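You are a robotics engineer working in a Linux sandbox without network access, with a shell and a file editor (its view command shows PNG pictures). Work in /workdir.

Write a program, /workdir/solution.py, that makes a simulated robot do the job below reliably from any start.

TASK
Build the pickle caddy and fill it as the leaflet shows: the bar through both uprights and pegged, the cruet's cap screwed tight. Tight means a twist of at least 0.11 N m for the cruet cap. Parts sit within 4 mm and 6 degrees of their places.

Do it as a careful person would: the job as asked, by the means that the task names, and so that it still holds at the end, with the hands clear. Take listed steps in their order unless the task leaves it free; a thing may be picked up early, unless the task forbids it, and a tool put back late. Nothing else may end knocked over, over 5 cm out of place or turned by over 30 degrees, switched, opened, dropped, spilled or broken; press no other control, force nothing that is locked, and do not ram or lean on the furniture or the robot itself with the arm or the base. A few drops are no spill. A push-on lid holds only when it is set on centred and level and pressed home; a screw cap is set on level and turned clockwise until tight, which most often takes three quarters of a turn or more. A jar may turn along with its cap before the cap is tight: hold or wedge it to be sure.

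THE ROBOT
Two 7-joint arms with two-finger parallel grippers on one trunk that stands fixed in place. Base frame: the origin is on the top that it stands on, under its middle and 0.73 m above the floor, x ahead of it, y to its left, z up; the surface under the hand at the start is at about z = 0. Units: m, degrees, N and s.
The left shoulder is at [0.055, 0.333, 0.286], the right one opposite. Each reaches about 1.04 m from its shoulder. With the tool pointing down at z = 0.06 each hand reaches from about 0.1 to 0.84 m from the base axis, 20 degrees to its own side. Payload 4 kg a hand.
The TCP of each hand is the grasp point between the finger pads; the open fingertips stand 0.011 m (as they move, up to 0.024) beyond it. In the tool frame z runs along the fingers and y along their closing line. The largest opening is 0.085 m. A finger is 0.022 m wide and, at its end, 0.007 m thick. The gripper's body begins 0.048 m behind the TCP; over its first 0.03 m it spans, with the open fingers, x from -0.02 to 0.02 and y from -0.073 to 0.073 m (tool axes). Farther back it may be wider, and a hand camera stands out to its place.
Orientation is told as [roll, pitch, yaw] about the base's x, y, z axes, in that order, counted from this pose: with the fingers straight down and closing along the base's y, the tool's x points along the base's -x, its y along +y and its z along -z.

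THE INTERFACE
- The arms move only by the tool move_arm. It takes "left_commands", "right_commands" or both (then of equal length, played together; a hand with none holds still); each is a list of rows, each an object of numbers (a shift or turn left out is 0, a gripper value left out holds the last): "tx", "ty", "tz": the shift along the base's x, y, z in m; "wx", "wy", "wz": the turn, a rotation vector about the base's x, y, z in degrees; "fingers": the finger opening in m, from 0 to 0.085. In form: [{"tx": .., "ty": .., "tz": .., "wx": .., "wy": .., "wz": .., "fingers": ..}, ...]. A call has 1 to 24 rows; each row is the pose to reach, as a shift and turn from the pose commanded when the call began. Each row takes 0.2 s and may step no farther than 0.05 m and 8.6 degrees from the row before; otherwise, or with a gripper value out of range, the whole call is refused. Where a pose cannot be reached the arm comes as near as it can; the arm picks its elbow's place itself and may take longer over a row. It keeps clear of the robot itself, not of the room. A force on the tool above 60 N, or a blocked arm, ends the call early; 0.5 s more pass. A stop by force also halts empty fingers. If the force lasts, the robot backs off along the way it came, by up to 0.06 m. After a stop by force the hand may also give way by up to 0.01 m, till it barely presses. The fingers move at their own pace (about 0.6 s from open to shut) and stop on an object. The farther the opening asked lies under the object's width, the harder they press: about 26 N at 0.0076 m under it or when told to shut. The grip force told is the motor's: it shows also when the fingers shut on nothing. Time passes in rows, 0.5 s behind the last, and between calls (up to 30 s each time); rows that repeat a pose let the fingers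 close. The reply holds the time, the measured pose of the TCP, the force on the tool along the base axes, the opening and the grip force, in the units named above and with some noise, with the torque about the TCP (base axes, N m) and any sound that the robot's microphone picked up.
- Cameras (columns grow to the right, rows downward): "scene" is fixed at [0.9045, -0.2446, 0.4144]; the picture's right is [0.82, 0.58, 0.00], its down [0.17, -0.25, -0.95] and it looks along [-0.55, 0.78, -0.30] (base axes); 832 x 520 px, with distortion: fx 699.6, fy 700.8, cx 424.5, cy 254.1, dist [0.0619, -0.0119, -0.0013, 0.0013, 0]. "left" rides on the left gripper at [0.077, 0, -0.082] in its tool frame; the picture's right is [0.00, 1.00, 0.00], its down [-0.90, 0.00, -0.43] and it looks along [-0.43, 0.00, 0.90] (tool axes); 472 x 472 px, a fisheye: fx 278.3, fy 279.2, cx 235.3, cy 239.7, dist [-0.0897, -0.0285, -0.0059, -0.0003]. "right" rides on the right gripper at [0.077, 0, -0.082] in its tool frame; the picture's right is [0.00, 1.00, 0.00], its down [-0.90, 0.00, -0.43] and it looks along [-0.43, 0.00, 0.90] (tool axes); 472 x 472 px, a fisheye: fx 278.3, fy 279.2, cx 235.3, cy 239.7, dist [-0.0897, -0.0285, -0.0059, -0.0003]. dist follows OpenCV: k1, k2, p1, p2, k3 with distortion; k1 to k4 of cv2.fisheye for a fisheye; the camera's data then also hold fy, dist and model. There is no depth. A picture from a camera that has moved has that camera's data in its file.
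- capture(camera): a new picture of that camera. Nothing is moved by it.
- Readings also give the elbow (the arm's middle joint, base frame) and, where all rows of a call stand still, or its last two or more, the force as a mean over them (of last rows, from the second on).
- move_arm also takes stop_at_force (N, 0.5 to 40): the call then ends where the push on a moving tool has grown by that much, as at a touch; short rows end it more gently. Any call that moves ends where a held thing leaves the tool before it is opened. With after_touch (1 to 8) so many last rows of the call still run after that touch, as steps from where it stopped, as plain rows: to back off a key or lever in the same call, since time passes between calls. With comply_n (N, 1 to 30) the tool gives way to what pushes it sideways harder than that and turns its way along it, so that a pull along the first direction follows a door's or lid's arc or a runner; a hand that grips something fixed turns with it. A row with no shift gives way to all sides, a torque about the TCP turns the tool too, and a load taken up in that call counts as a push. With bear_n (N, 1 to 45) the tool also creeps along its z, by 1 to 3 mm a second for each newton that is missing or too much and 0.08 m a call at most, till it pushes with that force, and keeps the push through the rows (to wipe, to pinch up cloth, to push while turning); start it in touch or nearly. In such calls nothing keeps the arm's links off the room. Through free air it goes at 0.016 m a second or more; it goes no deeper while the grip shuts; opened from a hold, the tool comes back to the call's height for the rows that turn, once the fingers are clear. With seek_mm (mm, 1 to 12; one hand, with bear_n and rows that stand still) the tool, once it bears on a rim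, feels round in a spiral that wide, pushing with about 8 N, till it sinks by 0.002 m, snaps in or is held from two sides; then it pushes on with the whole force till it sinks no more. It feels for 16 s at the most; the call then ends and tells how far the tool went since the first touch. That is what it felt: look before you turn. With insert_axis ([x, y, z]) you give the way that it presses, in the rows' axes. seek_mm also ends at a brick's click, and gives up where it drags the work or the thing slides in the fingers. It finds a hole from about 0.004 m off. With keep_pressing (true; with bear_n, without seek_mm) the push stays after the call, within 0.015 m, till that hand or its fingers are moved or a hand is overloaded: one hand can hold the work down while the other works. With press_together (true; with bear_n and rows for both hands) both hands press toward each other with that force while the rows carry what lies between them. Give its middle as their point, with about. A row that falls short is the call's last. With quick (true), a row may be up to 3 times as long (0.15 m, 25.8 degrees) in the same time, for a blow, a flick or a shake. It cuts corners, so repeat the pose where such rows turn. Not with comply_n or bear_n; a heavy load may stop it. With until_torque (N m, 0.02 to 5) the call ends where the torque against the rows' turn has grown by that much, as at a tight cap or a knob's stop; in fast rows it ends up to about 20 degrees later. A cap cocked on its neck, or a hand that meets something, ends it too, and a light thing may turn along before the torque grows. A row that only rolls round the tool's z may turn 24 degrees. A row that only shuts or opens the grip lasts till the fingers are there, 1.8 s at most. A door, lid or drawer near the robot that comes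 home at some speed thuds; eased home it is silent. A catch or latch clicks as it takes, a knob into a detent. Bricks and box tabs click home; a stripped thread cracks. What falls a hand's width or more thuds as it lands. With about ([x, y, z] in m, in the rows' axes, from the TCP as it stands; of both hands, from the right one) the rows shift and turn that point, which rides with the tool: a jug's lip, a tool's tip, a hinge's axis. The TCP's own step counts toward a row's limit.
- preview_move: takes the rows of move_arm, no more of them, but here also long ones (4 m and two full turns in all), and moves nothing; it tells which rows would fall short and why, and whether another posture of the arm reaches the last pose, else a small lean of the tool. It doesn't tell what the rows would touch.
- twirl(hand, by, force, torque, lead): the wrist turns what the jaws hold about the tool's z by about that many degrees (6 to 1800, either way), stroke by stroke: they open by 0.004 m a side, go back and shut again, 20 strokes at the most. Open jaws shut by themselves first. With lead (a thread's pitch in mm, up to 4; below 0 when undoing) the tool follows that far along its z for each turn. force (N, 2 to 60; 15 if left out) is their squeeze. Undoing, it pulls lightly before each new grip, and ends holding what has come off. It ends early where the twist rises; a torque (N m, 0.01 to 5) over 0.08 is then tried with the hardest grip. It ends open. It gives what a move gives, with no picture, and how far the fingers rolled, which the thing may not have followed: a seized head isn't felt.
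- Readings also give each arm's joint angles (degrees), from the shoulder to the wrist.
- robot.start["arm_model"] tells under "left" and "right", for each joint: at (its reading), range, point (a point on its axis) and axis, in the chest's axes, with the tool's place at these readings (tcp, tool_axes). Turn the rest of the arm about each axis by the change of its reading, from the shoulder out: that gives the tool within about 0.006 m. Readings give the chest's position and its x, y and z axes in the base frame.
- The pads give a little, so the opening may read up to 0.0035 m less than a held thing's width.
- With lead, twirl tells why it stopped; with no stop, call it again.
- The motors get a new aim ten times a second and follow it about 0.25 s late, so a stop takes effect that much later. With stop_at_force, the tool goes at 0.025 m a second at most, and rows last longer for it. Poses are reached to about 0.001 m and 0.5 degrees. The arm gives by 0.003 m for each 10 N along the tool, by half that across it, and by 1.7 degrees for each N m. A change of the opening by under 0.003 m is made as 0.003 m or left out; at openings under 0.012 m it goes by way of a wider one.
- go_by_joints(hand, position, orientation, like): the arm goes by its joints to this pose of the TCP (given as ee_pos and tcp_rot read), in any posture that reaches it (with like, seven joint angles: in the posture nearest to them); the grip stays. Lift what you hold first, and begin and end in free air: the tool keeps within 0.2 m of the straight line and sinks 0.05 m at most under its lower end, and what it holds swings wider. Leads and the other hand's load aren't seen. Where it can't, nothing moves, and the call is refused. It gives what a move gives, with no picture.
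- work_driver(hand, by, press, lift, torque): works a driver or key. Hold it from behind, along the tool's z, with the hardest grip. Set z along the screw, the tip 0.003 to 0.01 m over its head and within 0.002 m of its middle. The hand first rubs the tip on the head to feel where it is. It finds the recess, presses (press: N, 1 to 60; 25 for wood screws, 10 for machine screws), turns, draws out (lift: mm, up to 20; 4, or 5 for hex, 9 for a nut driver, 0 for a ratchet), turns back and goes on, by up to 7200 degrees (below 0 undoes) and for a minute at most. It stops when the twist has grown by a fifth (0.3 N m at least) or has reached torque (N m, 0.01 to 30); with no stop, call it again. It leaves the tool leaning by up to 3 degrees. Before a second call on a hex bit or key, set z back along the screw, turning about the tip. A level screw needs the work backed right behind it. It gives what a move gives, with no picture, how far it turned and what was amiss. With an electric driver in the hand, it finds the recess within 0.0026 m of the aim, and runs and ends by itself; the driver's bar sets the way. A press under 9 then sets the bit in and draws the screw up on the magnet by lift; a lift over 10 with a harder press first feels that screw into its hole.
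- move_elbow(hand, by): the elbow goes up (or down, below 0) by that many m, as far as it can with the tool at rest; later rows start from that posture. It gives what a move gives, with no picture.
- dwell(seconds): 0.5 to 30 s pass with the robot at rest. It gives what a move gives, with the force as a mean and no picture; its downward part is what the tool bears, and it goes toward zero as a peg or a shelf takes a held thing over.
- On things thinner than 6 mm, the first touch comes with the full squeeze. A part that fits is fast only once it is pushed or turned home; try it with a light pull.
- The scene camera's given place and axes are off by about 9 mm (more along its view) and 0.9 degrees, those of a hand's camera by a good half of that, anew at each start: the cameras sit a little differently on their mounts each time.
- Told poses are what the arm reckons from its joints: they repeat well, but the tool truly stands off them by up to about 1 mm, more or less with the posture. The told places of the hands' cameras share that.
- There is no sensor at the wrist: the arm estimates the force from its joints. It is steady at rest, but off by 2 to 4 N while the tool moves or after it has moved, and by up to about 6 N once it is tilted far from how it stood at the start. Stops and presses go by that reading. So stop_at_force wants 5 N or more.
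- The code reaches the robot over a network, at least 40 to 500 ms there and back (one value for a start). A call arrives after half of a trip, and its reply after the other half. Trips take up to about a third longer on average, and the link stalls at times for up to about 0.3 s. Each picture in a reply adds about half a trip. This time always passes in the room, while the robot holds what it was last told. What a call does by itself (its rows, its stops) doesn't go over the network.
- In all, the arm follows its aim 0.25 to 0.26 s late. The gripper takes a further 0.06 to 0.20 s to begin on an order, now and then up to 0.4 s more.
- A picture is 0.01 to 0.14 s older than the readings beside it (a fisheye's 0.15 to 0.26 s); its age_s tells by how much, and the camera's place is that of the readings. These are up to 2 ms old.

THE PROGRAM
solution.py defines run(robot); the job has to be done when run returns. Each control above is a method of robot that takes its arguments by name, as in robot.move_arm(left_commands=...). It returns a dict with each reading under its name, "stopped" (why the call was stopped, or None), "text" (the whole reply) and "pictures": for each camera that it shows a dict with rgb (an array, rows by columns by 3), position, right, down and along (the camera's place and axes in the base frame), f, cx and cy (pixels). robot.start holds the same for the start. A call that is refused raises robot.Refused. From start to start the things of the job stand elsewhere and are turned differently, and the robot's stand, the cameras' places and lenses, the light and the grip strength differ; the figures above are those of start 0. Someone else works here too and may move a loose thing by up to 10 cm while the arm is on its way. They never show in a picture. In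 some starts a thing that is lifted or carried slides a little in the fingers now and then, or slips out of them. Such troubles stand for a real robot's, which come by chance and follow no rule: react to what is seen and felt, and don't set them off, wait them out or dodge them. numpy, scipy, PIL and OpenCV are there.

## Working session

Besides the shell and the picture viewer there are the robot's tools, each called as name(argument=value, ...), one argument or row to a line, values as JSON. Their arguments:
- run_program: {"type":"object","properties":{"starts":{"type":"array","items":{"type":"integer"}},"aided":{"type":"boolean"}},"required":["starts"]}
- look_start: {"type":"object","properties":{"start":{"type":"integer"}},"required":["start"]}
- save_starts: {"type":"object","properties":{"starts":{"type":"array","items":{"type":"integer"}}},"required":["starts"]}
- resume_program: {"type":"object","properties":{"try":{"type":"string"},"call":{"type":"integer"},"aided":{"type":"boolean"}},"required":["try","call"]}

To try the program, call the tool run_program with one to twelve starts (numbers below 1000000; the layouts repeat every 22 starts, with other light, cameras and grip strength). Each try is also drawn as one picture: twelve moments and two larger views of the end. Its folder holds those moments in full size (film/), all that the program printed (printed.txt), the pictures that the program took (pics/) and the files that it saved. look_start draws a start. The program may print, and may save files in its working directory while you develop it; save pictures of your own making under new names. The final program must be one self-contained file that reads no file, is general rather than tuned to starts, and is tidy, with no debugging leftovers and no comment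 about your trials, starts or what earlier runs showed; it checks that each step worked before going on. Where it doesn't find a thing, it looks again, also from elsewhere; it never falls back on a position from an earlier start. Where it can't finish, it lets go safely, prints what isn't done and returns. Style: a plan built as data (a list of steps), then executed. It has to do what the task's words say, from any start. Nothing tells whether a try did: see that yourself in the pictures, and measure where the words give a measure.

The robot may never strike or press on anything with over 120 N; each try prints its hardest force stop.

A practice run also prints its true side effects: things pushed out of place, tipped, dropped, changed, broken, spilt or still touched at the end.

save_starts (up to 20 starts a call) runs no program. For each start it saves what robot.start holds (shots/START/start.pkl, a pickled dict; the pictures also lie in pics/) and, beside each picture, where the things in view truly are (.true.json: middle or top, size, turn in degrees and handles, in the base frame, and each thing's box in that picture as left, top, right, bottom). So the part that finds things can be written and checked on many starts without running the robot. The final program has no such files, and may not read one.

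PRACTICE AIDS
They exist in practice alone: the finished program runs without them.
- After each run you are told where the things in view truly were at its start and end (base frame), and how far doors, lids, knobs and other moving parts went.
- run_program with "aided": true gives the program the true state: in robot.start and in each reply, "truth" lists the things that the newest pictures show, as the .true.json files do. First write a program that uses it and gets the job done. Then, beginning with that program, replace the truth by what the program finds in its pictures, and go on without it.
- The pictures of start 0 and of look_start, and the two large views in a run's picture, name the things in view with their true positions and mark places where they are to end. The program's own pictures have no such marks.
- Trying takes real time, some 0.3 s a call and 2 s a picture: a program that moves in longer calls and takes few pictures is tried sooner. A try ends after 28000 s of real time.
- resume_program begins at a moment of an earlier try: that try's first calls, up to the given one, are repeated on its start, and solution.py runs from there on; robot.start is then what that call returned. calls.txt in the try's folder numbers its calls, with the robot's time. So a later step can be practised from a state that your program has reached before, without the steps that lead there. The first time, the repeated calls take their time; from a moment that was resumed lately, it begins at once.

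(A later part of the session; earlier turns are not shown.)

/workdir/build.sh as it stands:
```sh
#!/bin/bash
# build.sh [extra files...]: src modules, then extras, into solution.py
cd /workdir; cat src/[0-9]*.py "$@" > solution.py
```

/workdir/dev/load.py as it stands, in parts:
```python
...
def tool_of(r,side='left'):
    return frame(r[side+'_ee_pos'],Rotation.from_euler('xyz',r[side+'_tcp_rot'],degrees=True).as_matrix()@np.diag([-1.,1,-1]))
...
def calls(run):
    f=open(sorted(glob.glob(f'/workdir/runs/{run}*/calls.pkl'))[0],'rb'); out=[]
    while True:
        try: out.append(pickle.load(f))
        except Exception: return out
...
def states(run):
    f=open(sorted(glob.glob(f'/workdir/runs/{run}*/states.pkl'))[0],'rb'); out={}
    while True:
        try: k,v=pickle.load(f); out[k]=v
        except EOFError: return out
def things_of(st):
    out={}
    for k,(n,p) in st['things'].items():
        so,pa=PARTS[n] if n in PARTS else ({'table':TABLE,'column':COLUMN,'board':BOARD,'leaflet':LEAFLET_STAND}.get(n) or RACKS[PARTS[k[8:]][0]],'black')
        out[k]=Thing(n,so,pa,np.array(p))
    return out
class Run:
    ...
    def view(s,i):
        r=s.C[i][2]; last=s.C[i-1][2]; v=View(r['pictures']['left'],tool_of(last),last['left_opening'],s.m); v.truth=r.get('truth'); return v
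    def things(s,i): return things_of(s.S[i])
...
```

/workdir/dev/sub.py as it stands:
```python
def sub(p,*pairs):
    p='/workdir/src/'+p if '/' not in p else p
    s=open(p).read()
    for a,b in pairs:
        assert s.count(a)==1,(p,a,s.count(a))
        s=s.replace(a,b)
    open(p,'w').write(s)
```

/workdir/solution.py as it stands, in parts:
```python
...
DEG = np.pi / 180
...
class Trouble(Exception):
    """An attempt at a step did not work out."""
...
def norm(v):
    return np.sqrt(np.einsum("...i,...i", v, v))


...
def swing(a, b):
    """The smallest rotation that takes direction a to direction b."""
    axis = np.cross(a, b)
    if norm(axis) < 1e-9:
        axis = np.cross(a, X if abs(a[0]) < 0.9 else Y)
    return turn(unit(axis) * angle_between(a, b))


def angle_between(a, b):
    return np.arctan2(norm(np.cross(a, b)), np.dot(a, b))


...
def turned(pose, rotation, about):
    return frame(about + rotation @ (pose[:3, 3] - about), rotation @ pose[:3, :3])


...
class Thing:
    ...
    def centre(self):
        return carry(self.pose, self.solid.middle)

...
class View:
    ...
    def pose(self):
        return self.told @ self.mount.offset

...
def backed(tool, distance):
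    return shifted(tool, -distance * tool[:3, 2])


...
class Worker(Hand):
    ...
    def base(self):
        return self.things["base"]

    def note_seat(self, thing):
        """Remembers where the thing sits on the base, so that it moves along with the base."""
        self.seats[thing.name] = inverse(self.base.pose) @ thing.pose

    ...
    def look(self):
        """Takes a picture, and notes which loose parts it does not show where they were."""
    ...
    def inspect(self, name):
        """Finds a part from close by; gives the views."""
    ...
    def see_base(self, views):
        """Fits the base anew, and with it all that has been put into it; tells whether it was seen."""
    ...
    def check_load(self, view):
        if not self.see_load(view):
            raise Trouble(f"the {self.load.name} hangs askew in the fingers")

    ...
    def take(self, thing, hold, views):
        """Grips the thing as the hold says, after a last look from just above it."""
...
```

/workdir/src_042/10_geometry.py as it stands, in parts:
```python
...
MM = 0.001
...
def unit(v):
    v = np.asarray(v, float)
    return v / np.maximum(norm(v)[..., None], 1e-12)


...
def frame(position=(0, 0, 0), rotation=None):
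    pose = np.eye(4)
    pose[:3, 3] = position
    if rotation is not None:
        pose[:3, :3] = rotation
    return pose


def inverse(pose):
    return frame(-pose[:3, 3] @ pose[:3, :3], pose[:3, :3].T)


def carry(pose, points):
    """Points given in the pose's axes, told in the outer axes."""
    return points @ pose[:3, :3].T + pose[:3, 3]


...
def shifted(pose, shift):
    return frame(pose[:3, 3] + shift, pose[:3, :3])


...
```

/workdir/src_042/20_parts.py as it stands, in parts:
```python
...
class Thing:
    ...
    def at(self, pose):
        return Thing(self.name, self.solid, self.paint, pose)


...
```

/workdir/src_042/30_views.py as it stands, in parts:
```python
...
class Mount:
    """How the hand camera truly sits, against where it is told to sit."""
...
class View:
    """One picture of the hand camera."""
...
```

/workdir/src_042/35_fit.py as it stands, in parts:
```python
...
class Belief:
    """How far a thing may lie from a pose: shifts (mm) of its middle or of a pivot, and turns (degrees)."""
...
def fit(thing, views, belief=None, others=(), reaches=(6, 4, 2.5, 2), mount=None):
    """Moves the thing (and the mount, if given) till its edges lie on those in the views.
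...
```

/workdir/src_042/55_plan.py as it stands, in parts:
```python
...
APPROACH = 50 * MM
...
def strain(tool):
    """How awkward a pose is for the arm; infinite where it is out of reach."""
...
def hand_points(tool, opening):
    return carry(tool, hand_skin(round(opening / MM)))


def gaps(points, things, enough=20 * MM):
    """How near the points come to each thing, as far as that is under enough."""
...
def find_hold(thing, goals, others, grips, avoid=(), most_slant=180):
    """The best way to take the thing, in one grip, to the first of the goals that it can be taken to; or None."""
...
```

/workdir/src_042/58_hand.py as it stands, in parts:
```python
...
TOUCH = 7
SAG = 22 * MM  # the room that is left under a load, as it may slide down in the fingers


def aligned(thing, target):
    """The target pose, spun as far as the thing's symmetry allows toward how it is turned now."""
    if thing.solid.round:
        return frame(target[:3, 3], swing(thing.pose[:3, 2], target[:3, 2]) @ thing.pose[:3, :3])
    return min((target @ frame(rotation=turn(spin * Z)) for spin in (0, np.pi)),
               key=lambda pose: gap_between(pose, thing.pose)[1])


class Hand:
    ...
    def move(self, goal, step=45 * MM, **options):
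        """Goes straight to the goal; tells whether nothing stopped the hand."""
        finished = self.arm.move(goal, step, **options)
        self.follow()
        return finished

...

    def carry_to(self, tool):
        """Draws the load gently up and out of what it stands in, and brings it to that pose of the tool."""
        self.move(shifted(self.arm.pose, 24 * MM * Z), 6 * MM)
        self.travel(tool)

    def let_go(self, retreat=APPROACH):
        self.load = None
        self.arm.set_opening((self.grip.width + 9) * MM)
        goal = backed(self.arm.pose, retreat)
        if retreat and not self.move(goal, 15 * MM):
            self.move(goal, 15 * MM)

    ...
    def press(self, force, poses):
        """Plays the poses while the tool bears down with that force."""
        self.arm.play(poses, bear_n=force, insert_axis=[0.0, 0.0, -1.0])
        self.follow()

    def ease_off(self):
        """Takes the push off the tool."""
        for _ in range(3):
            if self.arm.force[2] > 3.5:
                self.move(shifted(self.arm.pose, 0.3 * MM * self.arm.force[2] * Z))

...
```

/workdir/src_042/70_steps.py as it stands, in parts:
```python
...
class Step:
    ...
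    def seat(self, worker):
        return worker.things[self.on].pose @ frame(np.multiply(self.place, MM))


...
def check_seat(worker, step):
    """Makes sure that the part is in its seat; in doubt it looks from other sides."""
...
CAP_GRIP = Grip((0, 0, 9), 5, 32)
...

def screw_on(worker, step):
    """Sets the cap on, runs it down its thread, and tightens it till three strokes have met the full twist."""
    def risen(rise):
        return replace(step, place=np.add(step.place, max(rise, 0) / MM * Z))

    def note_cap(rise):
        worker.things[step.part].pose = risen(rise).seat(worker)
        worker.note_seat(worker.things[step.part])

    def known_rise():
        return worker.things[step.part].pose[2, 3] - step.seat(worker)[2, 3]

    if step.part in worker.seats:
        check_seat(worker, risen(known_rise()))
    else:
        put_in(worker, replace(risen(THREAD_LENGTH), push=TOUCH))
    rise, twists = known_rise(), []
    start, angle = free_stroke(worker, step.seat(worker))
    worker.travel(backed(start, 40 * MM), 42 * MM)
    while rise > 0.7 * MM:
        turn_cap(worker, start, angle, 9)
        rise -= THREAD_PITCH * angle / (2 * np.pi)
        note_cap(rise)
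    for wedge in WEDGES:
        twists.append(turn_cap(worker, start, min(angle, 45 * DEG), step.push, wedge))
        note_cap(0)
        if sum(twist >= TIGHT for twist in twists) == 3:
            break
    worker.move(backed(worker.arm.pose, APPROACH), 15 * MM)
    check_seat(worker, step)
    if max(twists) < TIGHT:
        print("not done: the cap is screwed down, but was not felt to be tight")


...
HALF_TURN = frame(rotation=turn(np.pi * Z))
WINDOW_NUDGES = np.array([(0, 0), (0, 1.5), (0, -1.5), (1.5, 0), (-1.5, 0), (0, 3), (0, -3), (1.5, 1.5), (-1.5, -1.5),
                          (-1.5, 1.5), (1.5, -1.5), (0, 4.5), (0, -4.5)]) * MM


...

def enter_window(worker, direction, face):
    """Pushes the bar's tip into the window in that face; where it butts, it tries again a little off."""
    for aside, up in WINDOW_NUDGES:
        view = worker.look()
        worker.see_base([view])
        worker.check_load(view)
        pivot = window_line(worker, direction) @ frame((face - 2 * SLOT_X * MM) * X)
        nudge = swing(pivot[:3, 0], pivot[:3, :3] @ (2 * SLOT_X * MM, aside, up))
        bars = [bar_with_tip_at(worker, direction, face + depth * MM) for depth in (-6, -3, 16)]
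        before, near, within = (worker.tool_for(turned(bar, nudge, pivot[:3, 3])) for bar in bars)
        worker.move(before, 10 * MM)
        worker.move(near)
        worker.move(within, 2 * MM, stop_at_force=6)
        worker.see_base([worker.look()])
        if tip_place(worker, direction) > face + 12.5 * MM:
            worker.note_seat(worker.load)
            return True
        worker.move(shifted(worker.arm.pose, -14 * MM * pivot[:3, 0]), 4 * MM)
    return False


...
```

```bash
cd /workdir; awk '/==== STEP bar/,/ENTER/' runs/038_start91/log.txt | grep "SEE_LOAD\|stop_a=6\|ENTER\|^TAKE" | sed -E 's/ \(-?[0-9]+( -?[0-9]+){6}\)//; s/T\([^)]*\) op/op/; s/\[.stopped in/[/; s/\(left hand\).*//; s/ cpu.*//' | cut -c1-165; ls runs/038_start91 | tr '\n' ' '
```

```text
TAKE bar cost8.0 grip[-65, 0, 0] tilt0 roll-25>-62
TAKE bar (209.6 599.6 20.0) T0.0 err(-0.4 -0.4 -0.0) trueT0 yawerr-0.1 sc(87 64)
SEE_LOAD True slide0.0 bar (248.4 780.8 44.4) T0.4 err(0.4 -0.2 -0.6) trueT1 yawerr0.1 inhand(-64.8 0.2 19.5)(0.1 0.1 -57.3) sc(58 58 27 20 19 17)
TAKE bar cost6.3 grip[24, 0, 0] tilt0 roll-71>-156
TAKE bar (248.7 780.2 20.0) T0.0 err(-0.3 -0.8 -0.0) trueT0 yawerr-0.1 sc(59 67)
SEE_LOAD True slide0.0 bar (583.6 610.5 142.0) T0.4 err(-0.4 0.5 2.0) trueT1 yawerr0.3 inhand(25.4 0.2 19.5)(-0.1 0.4 -57.3) sc(68)
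  #546 move 10 stop_a=6 t885 (594.2 610.9 162.5) (0.2 -0.2 2.8) F(4.6 -0.7 0.2) op16.1 [ row 8 
SEE_LOAD True slide0.0 bar (582.0 611.3 142.7) T0.3 err(-1.0 0.3 1.7) trueT2 yawerr-0.2 inhand(25.4 0.3 19.5)(-0.1 0.4 -57.3) sc(69)
  #554 move 10 stop_a=6 t894 (589.3 610.9 162.7) (0.6 0.6 3.0) F(5.4 -0.7 -0.5) op16.1 
SEE_LOAD True slide0.0 bar (572.7 610.7 142.6) T0.8 err(-3.3 -0.3 2.6) trueT1 yawerr0.2 inhand(27.6 0.3 19.5)(-0.1 0.4 -57.3) sc(68)
  #562 move 10 stop_a=6 t904 (590.4 610.6 162.3) (0.3 -0.9 3.1) F(5.4 1.2 1.6) op16.1 [ row 10 
SEE_LOAD True slide-0.0 bar (578.7 610.6 141.7) T0.1 err(-0.3 -0.4 2.7) trueT2 yawerr0.1 inhand(25.4 0.4 19.5)(-0.1 0.4 -57.3) sc(68)
  #570 move 10 stop_a=6 t913 (590.8 610.5 162.4) (0.1 -0.2 3.6) F(3.1 0.8 -1.1) op16.1 [ row 8 
SEE_LOAD True slide-0.0 bar (576.0 610.0 142.1) T0.3 err(-3.0 0.0 2.1) trueT2 yawerr-0.4 inhand(27.7 0.4 19.5)(-0.1 0.4 -57.3) sc(70)
  #578 move 10 stop_a=6 t922 (589.5 610.6 162.4) (0.1 -0.3 2.5) F(2.0 1.8 -1.0) op16.1 [ row 10 
SEE_LOAD True slide-0.0 bar (574.9 611.0 142.1) T0.1 err(-3.1 -0.0 2.1) trueT2 yawerr-0.5 inhand(27.7 0.4 19.5)(-0.1 0.4 -57.3) sc(69)
  #586 move 10 stop_a=6 t931 (584.7 611.1 163.3) (0.1 0.7 2.8) F(3.4 2.2 0.0) op16.1 
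SEE_LOAD True slide-0.0 bar (569.3 610.4 143.8) T1.1 err(-2.7 0.4 1.8) trueT1 yawerr-0.1 inhand(27.7 0.4 19.5)(-0.1 0.4 -57.3) sc(69)
  #594 move 10 stop_a=6 t941 (583.6 612.0 162.2) (0.5 -1.1 3.3) F(3.7 1.8 -0.3) op16.1 [ row 10 
SEE_LOAD True slide0.0 bar (569.6 611.8 141.6) T0.9 err(-3.4 -0.2 2.6) trueT3 yawerr0.4 inhand(27.8 0.3 19.4)(-0.1 0.4 -57.3) sc(70)
  #602 move 10 stop_a=6 t950 (582.9 611.7 163.5) (0.4 0.3 3.9) F(1.9 -1.1 0.4) op16.1 [ row 10 
SEE_LOAD True slide0.0 bar (568.4 610.3 142.9) T0.6 err(-3.6 0.3 1.9) trueT2 yawerr0.2 inhand(27.7 0.2 19.5)(-0.1 0.4 -57.3) sc(69)
  #610 move 10 stop_a=6 t961 (578.7 613.5 162.6) (0.5 -0.9 3.2) F(2.8 2.6 0.8) op16.1 [ row 10 
SEE_LOAD True slide-0.0 bar (566.8 614.1 142.1) T0.6 err(-1.2 0.1 2.1) trueT3 yawerr0.2 inhand(25.7 0.6 19.4)(-0.1 0.4 -57.3) sc(67)
  #618 move 10 stop_a=6 t970 (577.4 613.4 163.1) (0.5 0.3 3.6) F(3.2 1.1 -0.4) op16.1 [ row 9 
SEE_LOAD True slide0.0 bar (563.3 613.2 143.7) T0.6 err(-2.7 0.2 2.7) trueT2 yawerr-0.4 inhand(27.7 0.2 19.5)(-0.1 0.4 -57.3) sc(66)
  #626 move 10 stop_a=6 t979 (572.4 612.5 162.4) (0.7 -0.7 4.2) F(4.3 1.8 0.8) op16.1 
SEE_LOAD True slide0.0 bar (557.2 612.1 141.8) T0.4 err(-2.8 0.1 2.8) trueT3 yawerr0.4 inhand(27.5 0.1 19.4)(-0.1 0.4 -57.3) sc(68)
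  #634 move 10 stop_a=6 t989 (569.7 613.2 163.7) (0.3 1.5 3.9) F(4.1 1.3 1.4) op16.1 
ENTER_WINDOW True tip -77.4 sc(29 33 27 88 68 90)
calls.txt film.png log.txt printed.txt solution.py states.pkl 
```

```bash
cd /workdir; sed -n '/^class View/,/def /p' src/30_views.py | head -8; sed -n '/^class View/,/^    def [a-z]/p' src/30_views.py | sed -n '3,32p'; sed -n '/^class Belief/,/^def /p' src/35_fit.py | head -22; cat dev/load.py | head -60; grep -n "def _save\|def _restore" -A14 dev/trace.py | cut -c1-220 | head -36; cat runs/042_start121/pics/517_left.json | tr -d ' \n' | cut -c1-420
```

```text
class View:
    """One picture of the hand camera."""

    def __init__(self, picture, tool, opening, mount):

    def __init__(self, picture, tool, opening, mount):
        axes = Rotation.from_matrix(np.array([picture["right"], picture["down"], picture["along"]]).T)
        self.told, self.mount, self.tool = frame(picture["position"], axes.as_matrix()), mount, tool
        self.focal = np.array([picture["f"], picture["fy"]])
        self.middle = np.array([picture["cx"], picture["cy"]])
        self.lens = np.r_[1, picture["dist"]]
        boxes = hand_boxes(opening)
        self.hand = [Thing("hand", Blocks(part, outlined=False), pose=tool)
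                     for part in (boxes[0:4:2], boxes[1:4:2], boxes[4:14:2], boxes[5:14:2], boxes[14:15])]
        self.rgb = np.asarray(picture["rgb"], np.uint8)
        smooth = cv2.GaussianBlur(self.rgb.astype(np.float32), (0, 0), 0.7)
        smooth = smooth / self._table_colour(smooth)
        hue, sat, light = cv2.split(cv2.cvtColor(smooth, cv2.COLOR_RGB2HSV))
        self.tones = (hue + 180) % 360 - 180, sat, light
        red, green, blue = cv2.split(smooth)
        self.shades = cv2.merge([(red + green + blue) / 3, 0.8 * (red - green), 0.6 * (green - blue)])
        self._paints = {}
        self.past_hand = np.ones(self.rgb.shape[:2], np.float32)
        for box in boxes[:15]:
            corners = np.array(list(itertools.product(*np.reshape(box, (3, 2))))) * MM
            cv2.fillConvexPoly(self.past_hand, self.hull(carry(tool, corners)), 0)
        self.past_hand = cv2.erode(self.past_hand, np.ones((15, 15)))

    @staticmethod
    def _table_colour(image):
        pixels = image[:image.shape[0] * 2 // 3:3, ::3].reshape(-1, 3)
        top = pixels.max(axis=1)
        grey = pixels[(top - pixels.min(axis=1) < 0.2 * top) & (top > 110) & (top < 250)]
        if len(grey) < 100:
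class Belief:
    """How far a thing may lie from a pose: shifts (mm) of its middle or of a pivot, and turns (degrees)."""
    pose: np.ndarray
    shifts: tuple = (20, 20, 20)
    turns: tuple = (30, 30, 30)
    axes: np.ndarray = field(default_factory=lambda: np.eye(3))
    pivot: np.ndarray = None

    def equations(self, thing):
        pivot = carry(self.pose, thing.solid.middle) if self.pivot is None else self.pivot
        moved = carry(thing.pose, local(self.pose, pivot))
        misses = np.r_[pivot - moved, turn_vector(self.pose[:3, :3] @ thing.pose[:3, :3].T)]
        changes = np.eye(6)
        changes[:3, 3:] = np.cross(np.eye(3), moved - thing.centre).T
        leeway = np.r_[np.multiply(self.shifts, MM), np.multiply(self.turns, DEG)]
        weights = np.kron(np.eye(2), self.axes.T) / leeway[:, None]
        return weights @ misses, weights @ changes


def fit(thing, views, belief=None, others=(), reaches=(6, 4, 2.5, 2), mount=None):
import glob,pickle,sys,json,time,os
sys.path.insert(0,'/workdir/dev')
from v import sheet,grid
exec(''.join(open(f).read() for f in sorted(glob.glob('/workdir/src/[0-9]*.py'))))
def tool_of(r,side='left'):
    return frame(r[side+'_ee_pos'],Rotation.from_euler('xyz',r[side+'_tcp_rot'],degrees=True).as_matrix()@np.diag([-1.,1,-1]))
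TN={'caddy base':'base','white pickle crock':'white crock','blue pickle crock':'blue crock','soy cruet':'cruet','chilli shaker':'shaker','caddy upright':'upright','locking peg':'peg','carrying bar':'bar','white crock lid':'white lid','blue crock lid':'blue lid','cruet cap':'cap','pickle caddy leaflet':'leaflet','black board':'board'}
def truths(lists):
    T={}
    for L in lists:
        for t in L or []:
            if t['name'] in TN: T[(TN[t['name']],round(t['centre'][1],1) if TN[t['name']] in('upright','peg') else 0)]=t
    out={}
    for (n,_),t in sorted(T.items()):
        if n in('upright','peg'): n=n+(' 2' if n+' 1' in out else ' 1')
        out[n]=t
    return out
def true_thing(n,t):
    s,p=PARTS[n]; R=turn(Z*t['yaw']*DEG)
    return Thing(n,s,p,frame(np.array(t['centre'])-R@s.middle,R))
def survey_data(s):
    d=pickle.load(open(glob.glob(f'/workdir/runs/007_start{s}/log.pkl')[0],'rb')); m=Mount()
    V=[View(l['pic'],tool_of(l['read']),l['read']['left_opening'],m) for l in d['log']]
    return V,m,truths([d['start']['truth']]+[l['truth'] for l in d['log']])
SURV=[1,2,3,4,6,7,9,10,11,12,13,17]
def draw(v,things,box=None,scale=4,others=True,focus=None):
    im=cv2.resize(v.rgb,None,fx=scale,fy=scale,interpolation=cv2.INTER_CUBIC)
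    for t in things:
        o=Outline(v,t,[x for x in things if x is not t] if others else [])
        if len(o):
            for p,r in zip(v.pixels(carry(t.pose,o.points)),o.rim): cv2.circle(im,tuple(np.rint((p+0.5)*scale-0.5).astype(int)),1,(0,255,0) if r else (0,255,255),-1)
    if box:
        c=v.pixels(things[0].centre if focus is None else focus)*scale; h=box*scale//2
        im=cv2.copyMakeBorder(im,2*h,2*h,2*h,2*h,0); c=np.clip(c,-h,472*scale+h).astype(int)+2*h
        im=im[c[1]-h:c[1]+h,c[0]-h:c[0]+h]
    return im
def calls(run):
    f=open(sorted(glob.glob(f'/workdir/runs/{run}*/calls.pkl'))[0],'rb'); out=[]
    while True:
        try: out.append(pickle.load(f))
        except Exception: return out
def run_views(run,m=None,cam='left'):
    m=m or Mount(); V={}; last=None
    for i,(n,kw,r) in enumerate(calls(run)):
        if isinstance(r,str): continue
        if 'left_ee_pos' in r: last=r
        if n=='capture' and kw['camera']==cam:
            V[i]=View(r['pictures'][cam],tool_of(last,cam),last[cam+'_opening'],m); V[i].truth=r.get('truth')
    return V,m
def states(run):
    f=open(sorted(glob.glob(f'/workdir/runs/{run}*/states.pkl'))[0],'rb'); out={}
    while True:
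        try: k,v=pickle.load(f); out[k]=v
        except EOFError: return out
def things_of(st):
    out={}
    for k,(n,p) in st['things'].items():
        so,pa=PARTS[n] if n in PARTS else ({'table':TABLE,'column':COLUMN,'board':BOARD,'leaflet':LEAFLET_STAND}.get(n) or RACKS[PARTS[k[8:]][0]],'black')
        out[k]=Thing(n,so,pa,np.array(p))
    return out
42:def _restore(w,st):
43-    w.helper.arm.note(w.robot.start)
44-    for k,(n,p) in st['things'].items():
45-        so,pa=PARTS[n] if n in PARTS else ({'table':TABLE,'column':COLUMN,'board':BOARD,'leaflet':LEAFLET_STAND}.get(n) or RACKS[PARTS[k[8:]][0]],'black')
46-        w.things[k]=Thing(n,so,pa,np.array(p))
47-    w.seats={k:np.array(v) for k,v in st['seats'].items()}; w.mount.offset=np.array(st['mount'])
48-    w.taken_from=st.get('taken_from'); w.as_taken=st['in_hand'] and np.array(st['in_hand'])
49-    w.load=st['load'] and w.things[st['load']]; w.grip=st['grip'] and Grip(*st['grip']); w.in_hand=None if st['in_hand'] is None else np.array(st['in_hand'])
50-_SC=[]
51-_fit=fit
52-def fit(*a,**k):
53-    r=_fit(*a,**k); _SC.append(r); return r
54-def _wrap(name,after=None,before=None):
55-    meth=hasattr(Worker,name); f=getattr(Worker,name) if meth else globals()[name]
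56-    def g(w,*a,**k):
{"position":[0.3427,0.4412,0.2441],"right":[0.9999,0.0138,0.0015],"down":[0.0118,-0.9038,0.4279],"along":[0.0073,-0.4278,-0.9038],"f":278.3,"cx":235.3,"cy":239.7,"fy":279.2,"dist":[-0.0897,-0.0285,-0.0059,-0.0003],"model":"fisheye","age_s":0.179}
```

```bash
cd /workdir/dev; export OMP_NUM_THREADS=1 OPENBLAS_NUM_THREADS=1; cat > t62.py <<'E'
from load import *
from PIL import Image
def probe(view,load,others,as_taken,tag):
    closing=view.tool[:3,1]; taken=view.tool@as_taken; across=unit(np.cross(closing,Z))
    pinch=carry(taken,np.array([24,0,0])*MM); axes=np.column_stack([across,closing,np.cross(across,closing)])
    out=[]
    for slide,shifts,turns in ((0,(1,1,.03),(.03,.03,.1)),(0,(1,1,1.5),(.03,1.5,.1)),(3,(.03,1,3),(.03,3,.1)),(2,(1,1,1.5),(.03,1.5,.1))):
        th=load.at(shifted(taken,-slide*MM*Z)); s=fit(th,[view],Belief(th.pose,shifts,turns,axes,pinch),others,(5,3,2,2))
        d=lambda p:(carry(th.pose,np.array(p)*MM)-carry(taken,np.array(p)*MM))[2]/MM
        out.append('%.2f c%+.1f tip%+.1f'%(s,d((0,0,0)),d((125,0,0)) if (carry(taken,125*MM*X)-view.tool[:3,3])@view.tool[:3,0]>0 else d((-125,0,0))))
    print(tag,' | '.join(out),flush=True)
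keep=None
for run in sorted(glob.glob('../runs/043_*')):
    run=os.path.basename(run); S=states(run)
    ks=[k for k in S if not isinstance(k,tuple) and S[k].get('load')=='bar' and S[k]['grip'][0][0]==24]
    if len(ks)<2: continue
    C=calls(run); k=ks[1]; st=S[k]
    while C[k][0]!='capture': k+=1
    m=Mount(); m.offset=np.array(st['mount']); last=[c[2] for c in C[:k] if not isinstance(c[2],str) and 'left_ee_pos' in c[2]][-1]
    v=View(C[k][2]['pictures']['left'],tool_of(last),last['left_opening'],m); T=things_of(st)
    probe(v,T['bar'],[t for n,t in T.items() if n!='bar'],np.array(st['in_hand']),run[-3:])
    if run.endswith('121'): keep=(m,T,np.array(st['in_hand']),inverse(v.tool)@v.told)
m,T,ih,cam=keep
for n in (509,512,517,520,528,536,553,577,602):
    p=json.load(open(f'../runs/042_start121/pics/{n}_left.json')); p['rgb']=np.array(Image.open(f'../runs/042_start121/pics/{n}_left.png').convert('RGB'))
    tool=frame(p['position'],Rotation.from_matrix(np.array([p['right'],p['down'],p['along']]).T).as_matrix())@inverse(cam)
    probe(View(p,tool,0.016,m),T['bar'],[],ih,'bad%d'%n)
E
python3 t62.py
```

```text
121 0.84 c-0.0 tip-0.0 | 0.84 c-0.6 tip-0.1 | 0.83 c-1.7 tip-0.6 | 0.84 c-1.7 tip-0.7
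132 0.82 c-0.0 tip+0.0 | 0.83 c-0.3 tip+1.1 | 0.83 c-2.3 tip-0.1 | 0.83 c-1.7 tip+0.2
133 0.84 c-0.0 tip-0.0 | 0.85 c-0.4 tip-0.1 | 0.85 c-2.3 tip-1.5 | 0.85 c-0.9 tip-0.6
134 0.87 c-0.0 tip+0.0 | 0.87 c-0.3 tip+0.3 | 0.86 c-2.6 tip-1.5 | 0.87 c-1.3 tip-0.3
135 0.79 c-0.0 tip-0.0 | 0.79 c-0.1 tip-1.7 | 0.77 c-1.6 tip-4.1 | 0.79 c-1.3 tip-2.1
136 0.83 c-0.0 tip-0.0 | 0.85 c-0.5 tip-1.7 | 0.85 c-1.6 tip-2.7 | 0.85 c-1.5 tip-2.3
137 0.83 c-0.0 tip+0.0 | 0.83 c-0.5 tip+0.9 | 0.83 c-0.8 tip+0.5 | 0.83 c-1.4 tip+0.2
140 0.72 c-0.0 tip-0.0 | 0.79 c-0.9 tip-1.0 | 0.71 c-2.9 tip-1.9 | 0.78 c-1.4 tip-1.5
141 0.72 c-0.0 tip-0.0 | 0.72 c+0.0 tip-0.3 | 0.72 c-0.2 tip-0.6 | 0.72 c-0.5 tip-0.9
bad509 0.79 c-0.0 tip-0.0 | 0.84 c-1.3 tip-3.9 | 0.86 c-3.6 tip-5.9 | 0.86 c-2.4 tip-4.8
bad512 0.79 c-0.0 tip-0.0 | 0.83 c-1.2 tip-3.9 | 0.85 c-3.6 tip-5.9 | 0.85 c-2.5 tip-5.0
bad517 0.79 c+0.0 tip-0.0 | 0.84 c-1.0 tip-4.0 | 0.86 c-3.5 tip-6.1 | 0.86 c-2.3 tip-4.8
bad520 0.79 c+0.0 tip-0.0 | 0.84 c-1.0 tip-4.0 | 0.85 c-3.2 tip-5.9 | 0.86 c-2.2 tip-4.8
bad528 0.82 c+0.0 tip-0.0 | 0.86 c-1.0 tip-2.4 | 0.85 c-3.1 tip-3.9 | 0.85 c-2.4 tip-3.3
bad536 0.84 c+0.0 tip-0.0 | 0.86 c-1.0 tip-2.6 | 0.86 c-3.1 tip-4.1 | 0.86 c-2.3 tip-3.5
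bad553 0.85 c+0.0 tip+0.0 | 0.86 c-1.1 tip-0.7 | 0.86 c-3.0 tip-2.1 | 0.86 c-2.3 tip-1.6
bad577 0.68 c+0.0 tip-0.0 | 0.83 c-1.4 tip-6.1 | 0.85 c-4.9 tip-9.1 | 0.85 c-3.6 tip-7.5
bad602 0.67 c+0.0 tip-0.0 | 0.82 c-1.3 tip-6.1 | 0.85 c-5.0 tip-9.8 | 0.84 c-3.5 tip-7.6
```

```bash
cd /workdir/dev; export OMP_NUM_THREADS=1 OPENBLAS_NUM_THREADS=1; python3 - <<'E'
from sub import sub
sub('70_steps.py',
('''WINDOW_NUDGES = np.array([(0, 0), (0, 1.5), (0, -1.5), (1.5, 0), (-1.5, 0), (0, 3), (0, -3), (1.5, 1.5), (-1.5, -1.5),
                          (-1.5, 1.5), (1.5, -1.5), (0, 4.5), (0, -4.5)]) * MM
''','''WINDOW_NUDGES = np.array([(0, 0), (0, 0), (0, 2.5), (0, -2.5), (2, 0), (-2, 0), (0, 5), (2, 2.5), (-2, 2.5)]) * MM
'''),
('''def enter_window(worker, direction, face):
    """Pushes the bar's tip into the window in that face; where it butts, it tries again a little off."""
    for aside, up in WINDOW_NUDGES:
        view = worker.look()
        worker.see_base([view])
        worker.check_load(view)
''','''def see_sag(worker, view):
    """Fits the held bar with leeway to have sunk and tipped a little in the fingers."""
    bar = worker.load
    pinch = carry(bar.pose, np.multiply(worker.grip.point, MM))
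    belief = Belief(bar.pose, (1, 1, 1.5), (0.03, 1.5, 0.1), bar.pose[:3, :3], pinch)
    fit(bar, [view], belief, worker.others(bar), (5, 3, 2, 2))
    worker.in_hand = inverse(view.tool) @ bar.pose


def enter_window(worker, direction, face):
    """Pushes the bar's tip into the window in that face; where it butts, it looks closer and tries a little off."""
    for butted, (aside, up) in enumerate(WINDOW_NUDGES):
        view = worker.look()
        worker.see_base([view])
        worker.check_load(view)
        if butted:
            see_sag(worker, view)
'''),
('''def screw_on(worker, step):
''','''def right_cruet(worker, step):
    """Takes the cruet, which leans in its well, by its cap and stands it straight."""
    views, cap = worker.inspect(step.part), worker.things[step.part]
    seated, foot = cap.at(aligned(cap, step.seat(worker))), worker.things[step.on].pose[:3, 3]
    off_neck = abs(norm(cap.centre - foot) - norm(seated.centre - foot))
    if off_neck > 8 * MM or angle_between(cap.centre - foot, Z) > 30 * DEG:
        raise Trouble("the cap is no longer on the cruet")
    worker.note_seat(seated)
    hold = find_hold(cap, [seated.pose], worker.others(cap), [CAP_GRIP], worker.failed_takes)
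    if not hold:
        raise Trouble("the cruet leans where it cannot be reached")
    worker.take(cap, hold, views)
    worker.note_seat(seated)
    worker.move(turned(worker.arm.pose, swing(cap.centre - foot, Z), foot), 3 * MM)
    worker.press(9, [worker.arm.pose] * 4)
    worker.ease_off()
    worker.let_go()


def check_cap(worker, step):
    try:
        check_seat(worker, step)
    except Trouble:
        right_cruet(worker, step)
        check_seat(worker, step)


def screw_on(worker, step):
'''),
('''        check_seat(worker, risen(known_rise()))
''','''        check_cap(worker, risen(known_rise()))
'''),
('''    worker.move(backed(worker.arm.pose, APPROACH), 15 * MM)
    check_seat(worker, step)
    if max''','''    worker.move(backed(worker.arm.pose, APPROACH), 15 * MM)
    check_cap(worker, step)
    if max'''),
('''        return worker.things[step.part].pose[2, 3] - step.seat(worker)[2, 3]
''','''        return (worker.base.pose @ worker.seats[step.part] - step.seat(worker))[2, 3]
'''))
sub('58_hand.py',
('''    def carry_to(self, tool):
        """Draws the load gently up and out of what it stands in, and brings it to that pose of the tool."""
        self.move(shifted(self.arm.pose, 24 * MM * Z), 6 * MM)
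''','''    def leave_edge(self):
        """Brings a load that hangs near the table's edge farther in while it is still low, if there is room."""
        wanting = self.load.centre[0] + BRINK - self.things["table"].pose[0, 3]
        if wanting < 15 * MM:
            return
        body, others = np.vstack([hand_points(self.arm.pose, self.arm.opening), self.load.skin]), self.others(self.load)
        for share, aside in itertools.product((1, 0.6), (0, 0.5, -0.5, 1, -1)):
            shift = share * wanting * (aside * Y - X) + 12 * MM * Z
            free = all(gaps(body + part * shift, others).min() > 9 * MM for part in (0.25, 0.5, 0.75, 1))
            if free and strain(shifted(self.arm.pose, shift)) < np.inf:
                self.move(shifted(self.arm.pose, shift), 12 * MM)
                return

    def carry_to(self, tool):
        """Draws the load gently up and out of what it stands in, and brings it to that pose of the tool."""
        self.move(shifted(self.arm.pose, 24 * MM * Z), 6 * MM)
        if self.load.solid.round:
            self.leave_edge()
'''),
('''SAG = 22 * MM  # the room that is left under a load, as it may slide down in the fingers
''','''SAG = 22 * MM  # the room that is left under a load, as it may slide down in the fingers
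BRINK = 90 * MM  # the strip along the table's edge from which a dropped part could fall to the floor
'''))
E
cd ..; ./build.sh; awk 'length>120' solution.py; sed -n '/^def find_hold/,/^def roomy/p' src/55_plan.py | head -32; sed -n '/^def at_rest/,/^def /p' src/*.py | head -12
python3 dev/mkcap.py 043_start138 434 cap shaker; cd dev; python3 -c "
from load import *
S=states('043_start138'); print([k for k in S if not isinstance(k,tuple) and 420<k<450], 'cap' in S[434]['seats'])"
```

```text
def find_hold(thing, goals, others, grips, avoid=(), most_slant=180):
    """The best way to take the thing, in one grip, to the first of the goals that it can be taken to; or None."""
    @functools.cache
    def takes(grip, slant):
        """Tool poses that are like one to avoid cost more."""
        def tried(tool):
            return sum(all(np.less(gap_between(tool, pose), (20 * MM, 25 * DEG))) for pose in avoid)

        found = easy_poses(thing, grip, slant, others, grip.opening) if grip.bite(thing.solid, slant) > 15 else []
        return [(cost + 4 * tried(tool) ** 2, tool) for cost, tool in found]

    slants = [slant for slant in SLANTS if abs(slant) <= most_slant]
    offers = sorted(((grip.cost + abs(slant) / 9, grip, slant) for grip in grips for slant in slants),
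                    key=lambda offer: offer[0])
    if not any(takes(grip, slant) for _, grip, slant in offers):
        return None
    for goal in goals:
        chosen = None
        for base_cost, grip, slant in offers:
            if chosen and base_cost > chosen.cost:
                break
            leaves = takes(grip, slant) and easy_poses(thing.at(goal), grip, slant, others, (grip.width + 9) * MM)
            for (a, take), (b, leave) in itertools.product(takes(grip, slant), leaves):
                rolling = abs(polar(take)[3] - polar(leave)[3]) * (0.2 + 2 * norm(leave[:2, 2]))
                if chosen is None or base_cost + a + b + rolling < chosen.cost:
                    chosen = Hold(base_cost + a + b + rolling, grip, take, leave, goal)
        if chosen:
            return chosen
    return None


def roomy_shifts(thing, others):
def at_rest(thing):
    """How far a thing that rests in about this pose may differ from it."""
    if thing.solid in (BASE, BOARD, LEAFLET, BAR):
        return Belief(thing.pose, (20, 20, 0.01), (0.01, 0.01, 10))
    if not thing.solid.round and tilt_of(thing.pose) < 3 * DEG:
        return Belief(turned(thing.pose, swing(thing.pose[:3, 2], Z), thing.centre), (8, 8, 0.2), (0.4, 0.4, 15))
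    if not thing.solid.round and abs(thing.pose[2, 0]) > np.cos(1.5 * DEG):
        return Belief(thing.pose, (8, 8, 0.2), (0.4, 0.4, 15))
    if tilt_of(thing.pose) < DEG or (abs(tilt_of(thing.pose) - 90 * DEG) < DEG and thing.solid in (CRUET, SHAKER)):
        return Belief(thing.pose, (8, 8, 0.05), (0.02, 0.02, 15))
    return Belief(thing.pose, (8, 8, 1.5), (5, 5, 15))

[422, 434, 446, 449] True
```

```bash
cd /workdir; ls runs | tail -30; wc -l solution.py src/*.py; tail -40 solution.py
```

```text
041_start87
041_start90
041_start91
041_start93
041_start95
041_start98
042_start120
042_start121
042_start122
042_start123
042_start124
042_start125
042_start126
042_start127
042_start128
042_start129
042_start130
042_start131
043_start121
043_start132
043_start133
043_start134
043_start135
043_start136
043_start137
043_start138
043_start139
043_start140
043_start141
044_start121
  2505 solution.py
   260 src/10_geometry.py
    94 src/20_parts.py
   133 src/30_views.py
   155 src/35_fit.py
   327 src/40_find.py
   109 src/50_arm.py
   304 src/55_plan.py
   148 src/58_hand.py
   386 src/60_work.py
   479 src/70_steps.py
  4900 total
_wrap('insert',lambda w,R,r,s:'height %.1f'%((w.load.pose[2,3]-s.seat(w)[2,3])*1000))
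_wrap('is_seated',lambda w,R,r,s,v:str(r)+' '+R.vs(w.things[s.part]))
_wrap('find_base',None,lambda w,R:'')
_wrap('turn_cap',lambda w,R,r,s,a,*b:'twist %.3f angle %.0f '%(r,a/DEG)+str([(x['yaw'],x['centre'][2],x['tilt']) for x in R.truth if x['name'] in('cruet cap','soy cruet')]))
_wrap('enter_window',lambda w,R,r,d,f:'%s tip %.1f'%(r,tip_place(w,d)*1000))
_wrap('slide_bar',lambda w,R,r,d,f:'tip %.1f '%(tip_place(w,d)*1000)+R.vs(w.load))
_wrap('get_help',lambda w,R,r,t,*a:str(r)+' '+R.vs(t))
_wrap('drag',lambda w,R,r,t:str(r)+' '+R.vs(t),lambda w,R,t:R.vs(t))
_wrap('set_right',None,lambda w,R,t,v,*a:t.name)
_wrap('recover',None,lambda w,R:'')
_wrap('find_strays',None,lambda w,R:str(w.strays))
_carry_out=carry_out
def carry_out(w,step,*a):
    R=w.robot; R.say('==== STEP',step.part,'call',R.n,'t%.0f'%R.t); _pk.dump((('step',step.part,R.n),_state(w)),R.o); R.o.flush()
    ok=_carry_out(w,step,*a); R.say('==== DONE' if ok else '==== FAILED',step.part,'t%.0f'%R.t); return ok
_init=Worker.__init__
def _init2(w,robot): _init(w,robot); robot.w=w
Worker.__init__=_init2
_Tinit=Trouble.__init__
_ROBOT=[]
def _Tinit2(e,m): _Tinit(e,m); _ROBOT and _ROBOT[0].say('!!!! TROUBLE',m)
Trouble.__init__=_Tinit2
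_run=run
def _main(robot): _run(robot)
def run(robot):
    robot=Rec(robot); _ROBOT.append(robot)
    try: _main(robot)
    except Exception: robot.say(_tb.format_exc()); print(_tb.format_exc()[-600:])
    if robot.w: _pk.dump((('step','end',robot.n),_state(robot.w)),robot.o); robot.o.flush()

_ST={'things': {'table': ('table', [[1.0, 0.0, 0.0, 0.5684886], [0.0, 1.0, 0.0, 0.0], [0.0, 0.0, 1.0, 0.0], [0.0, 0.0, 0.0, 1.0]]), 'column': ('column', [[1.0, 0.0, 0.0, 0.055], [0.0, 1.0, 0.0, 0.333], [0.0, 0.0, 1.0, 0.0], [0.0, 0.0, 0.0, 1.0]]), 'right column': ('column', [[1.0, 0.0, 0.0, 0.055], [0.0, 1.0, 0.0, -0.333], [0.0, 0.0, 1.0, 0.0], [0.0, 0.0, 0.0, 1.0]]), 'board': ('board', [[0.9998983, -0.0142643, 3.87e-05, 0.3724883], [0.0142642, 0.9998983, 8.65e-05, 0.6465036], [-3.99e-05, -8.59e-05, 1.0, -1.2e-06], [0.0, 0.0, 0.0, 1.0]]), 'base': ('base', [[0.9998922, -0.0146736, 0.0004931, 0.4080231], [0.0146736, 0.9998923, 0.0001044, 0.6844774], [-0.0004946, -9.71e-05, 0.9999999, 0.0120078], [0.0, 0.0, 0.0, 1.0]]), 'leaflet': ('leaflet', [[0.5877884, -0.0100066, 0.8089528, 0.1973628], [0.0058678, 0.9999499, 0.0081056, 0.6510243], [-0.8089934, -1.77e-05, 0.5878177, 5.2e-06], [0.0, 0.0, 0.0, 1.0]]), 'upright 1': ('upright 1', [[-0.9998922, 0.0146736, 0.0004931, 0.3200356], [-0.0146736, -0.9998923, 0.0001044, 0.6831867], [0.0004946, 9.71e-05, 0.9999999, 0.0180514], [0.0, 0.0, 0.0, 1.0]]), 'upright 2': ('upright 2', [[-0.9998922, 0.0146736, 0.0004931, 0.4960166], [-0.0146736, -0.9998923, 0.0001044, 0.6857693], [0.0004946, 9.71e-05, 0.9999999, 0.0179643], [0.0, 0.0, 0.0, 1.0]]), 'bar': ('bar', [[0.0339094, 0.9994249, 2.02e-05, 0.2720688], [-0.9994249, 0.0339094, 7e-06, 0.5651015], [6.3e-06, -2.04e-05, 1.0, 0.019998], [0.0, 0.0, 0.0, 1.0]]), 'shaker': ('shaker', [[0.9857877, -0.1561333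, -0.0620075, 0.402919], [0.0612447, -0.0096964, 0.9980757, 1.0342403], [-0.1564341, -0.9876884, 3.8e-06, 0.0171463], [0.0, 0.0, 0.0, 1.0]]), 'cruet': ('cruet', [[0.5759294, -0.8174993, 0.0004931, 0.3715017], [0.8174994, 0.5759295, 0.0001044, 0.7199459], [-0.0003693, 0.000343, 0.9999999, 0.0180221], [0.0, 0.0, 0.0, 1.0]]), 'blue lid': ('blue lid', [[0.6219493, 0.7830573, 0.0004931, 0.4445585], [-0.7830575, 0.6219494, 0.0001044, 0.6500148], [-0.0002249, -0.000451, 0.9999999, 0.0639934], [0.0, 0.0, 0.0, 1.0]]), 'blue crock': ('blue crock', [[0.2527726, 0.9675256, 0.0004931, 0.4445358], [-0.9675257, 0.2527726, 0.0001044, 0.65001], [-2.36e-05, -0.0005035, 0.9999999, 0.0179934], [0.0, 0.0, 0.0, 1.0]]), 'white crock': ('white crock', [[0.8931392, 0.4497801, 0.0004931, 0.3725435], [-0.4497802, 0.8931393, 0.0001044, 0.6489535], [-0.0003934, -0.000315, 0.9999999, 0.018029], [0.0, 0.0, 0.0, 1.0]]), 'white lid': ('white lid', [[0.9801779, 0.1981189, 0.0004931, 0.3725662], [-0.198119, 0.980178, 0.0001044, 0.6489583], [-0.0004626, -0.0002, 0.9999999, 0.064029], [0.0, 0.0, 0.0, 1.0]]), 'cap': ('cap', [[0.5759294, -0.8174993, 0.0004931, 0.3715323], [0.8174994, 0.5759295, 0.0001044, 0.7199523], [-0.0003693, 0.000343, 0.9999999, 0.0800221], [0.0, 0.0, 0.0, 1.0]]), 'peg 1': ('peg 1', [[0.0102673, 0.999947, 0.0007758, 0.4669517], [-0.9999472, 0.0102676, -0.0004556, 0.9373507], [-0.0004635, -0.0007711, 0.9999996, 0.0119878], [0.0, 0.0, 0.0, 1.0]]), 'peg 2': ('peg 2', [[0.0055389, 0.9999846, -0.0002601, 0.4772641], [-0.9999841, 0.0055386, -0.0010162, 0.3580905], [-0.0010147, 0.0002657, 0.9999994, 0.0120143], [0.0, 0.0, 0.0, 1.0]]), 'rack of upright 1': ('rack', [[0.0189104, 0.9998212, 0.0, 0.4453517], [-0.9998212, 0.0189104, 0.0, 0.4479835], [0.0, 0.0, 1.0, 0.012], [0.0, 0.0, 0.0, 1.0]]), 'rack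 of upright 2': ('rack', [[0.0120184, 0.9999278, 0.0, 0.4389822], [-0.9999278, 0.0120184, 0.0, 0.8482263], [0.0, 0.0, 1.0, 0.012], [0.0, 0.0, 0.0, 1.0]]), 'rack of peg 1': ('rack', [[0.0102673, 0.9999473, 0.0, 0.4669517], [-0.9999473, 0.0102673, 0.0, 0.9373507], [0.0, 0.0, 1.0, 0.012], [0.0, 0.0, 0.0, 1.0]]), 'rack of peg 2': ('rack', [[0.0055389, 0.9999847, 0.0, 0.4772641], [-0.9999847, 0.0055389, 0.0, 0.3580905], [0.0, 0.0, 1.0, 0.012], [0.0, 0.0, 0.0, 1.0]])}, 'seats': {'upright 1': [[-1.0, -0.0, -0.0, -0.088], [0.0, -1.0, -0.0, 0.0], [0.0, 0.0, 1.0, 0.006], [0.0, 0.0, 0.0, 1.0]], 'upright 2': [[-1.0, -0.0, -0.0, 0.088], [0.0, -1.0, -0.0, -0.0], [0.0, 0.0, 1.0, 0.006], [0.0, 0.0, 0.0, 1.0]], 'white crock': [[0.8864432, 0.4628373, 0.0, -0.036], [-0.4628373, 0.8864432, 0.0, -0.035], [-0.0, -0.0, 1.0, 0.006], [0.0, 0.0, 0.0, 1.0]], 'blue crock': [[0.2385483, 0.9711306, 0.0, 0.036], [-0.9711306, 0.2385483, 0.0, -0.035], [0.0, -0.0, 1.0, 0.006], [0.0, 0.0, 0.0, 1.0]], 'white lid': [[0.9771653, 0.2124803, -0.0, -0.036], [-0.2124803, 0.9771653, -0.0, -0.035], [0.0, 0.0, 1.0, 0.052], [0.0, 0.0, 0.0, 1.0]], 'blue lid': [[0.6103922, 0.7920994, -0.0, 0.036], [-0.7920994, 0.6103922, -0.0, -0.035], [-0.0, 0.0, 1.0, 0.052], [0.0, 0.0, 0.0, 1.0]], 'cruet': [[0.5878631, -0.8089604, -0.0, -0.036], [0.8089604, 0.5878631, 0.0, 0.036], [-0.0, 0.0, 1.0, 0.006], [0.0, 0.0, 0.0, 1.0]], 'cap': [[0.5878631, -0.8089604, -0.0, -0.036], [0.8089604, 0.5878631, 0.0, 0.036], [0.0, 0.0, 1.0, 0.068], [0.0, 0.0, 0.0, 1.0]]}, 'mount': [[0.9999573, -0.0012415, 0.009162, -0.0067303], [0.0012364, 0.9999991, 0.0005658, -0.0004618], [-0.0091627, -0.0005545, 0.9999579, 0.0135194], [0.0, 0.0, 0.0, 1.0]], 'taken_from': [[0.5759294, -0.8174993, 0.0004931, 0.3715323], [0.8174994, 0.5759295, 0.0001044, 0.7199523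], [-0.0003693, 0.000343, 0.9999999, 0.0800221], [0.0, 0.0, 0.0, 1.0]], 'load': None, 'grip': ((0, 0, 9), 5, 32, (0, 15, 30, 45, 60, 75, 90, 105, 120, 135, 150, 165, 180, 195, 210, 225, 240, 255, 270, 285, 300, 315, 330, 345), 0.0, 18.0), 'in_hand': [[0.9665332, 0.2565373, -0.0014764, -0.0005584], [0.2565354, -0.9665339, -0.0013191, -1.29e-05], [-0.0017653, 0.0008962, -0.999998, 0.027579], [0.0, 0.0, 0.0, 1.0]]}
def _main(robot):
    if robot.start['t']<1: return _run(robot)
    w=Worker(robot); _restore(w,_ST)
    for step in PLAN:
        if step.part not in w.seats or step.part=='cap':
            if not carry_out(w,step): break
        if step.part=='shaker': break
    if 'peg 2' in w.seats: print('review',[s.part for s in review(w)])
    w.withdraw()
```

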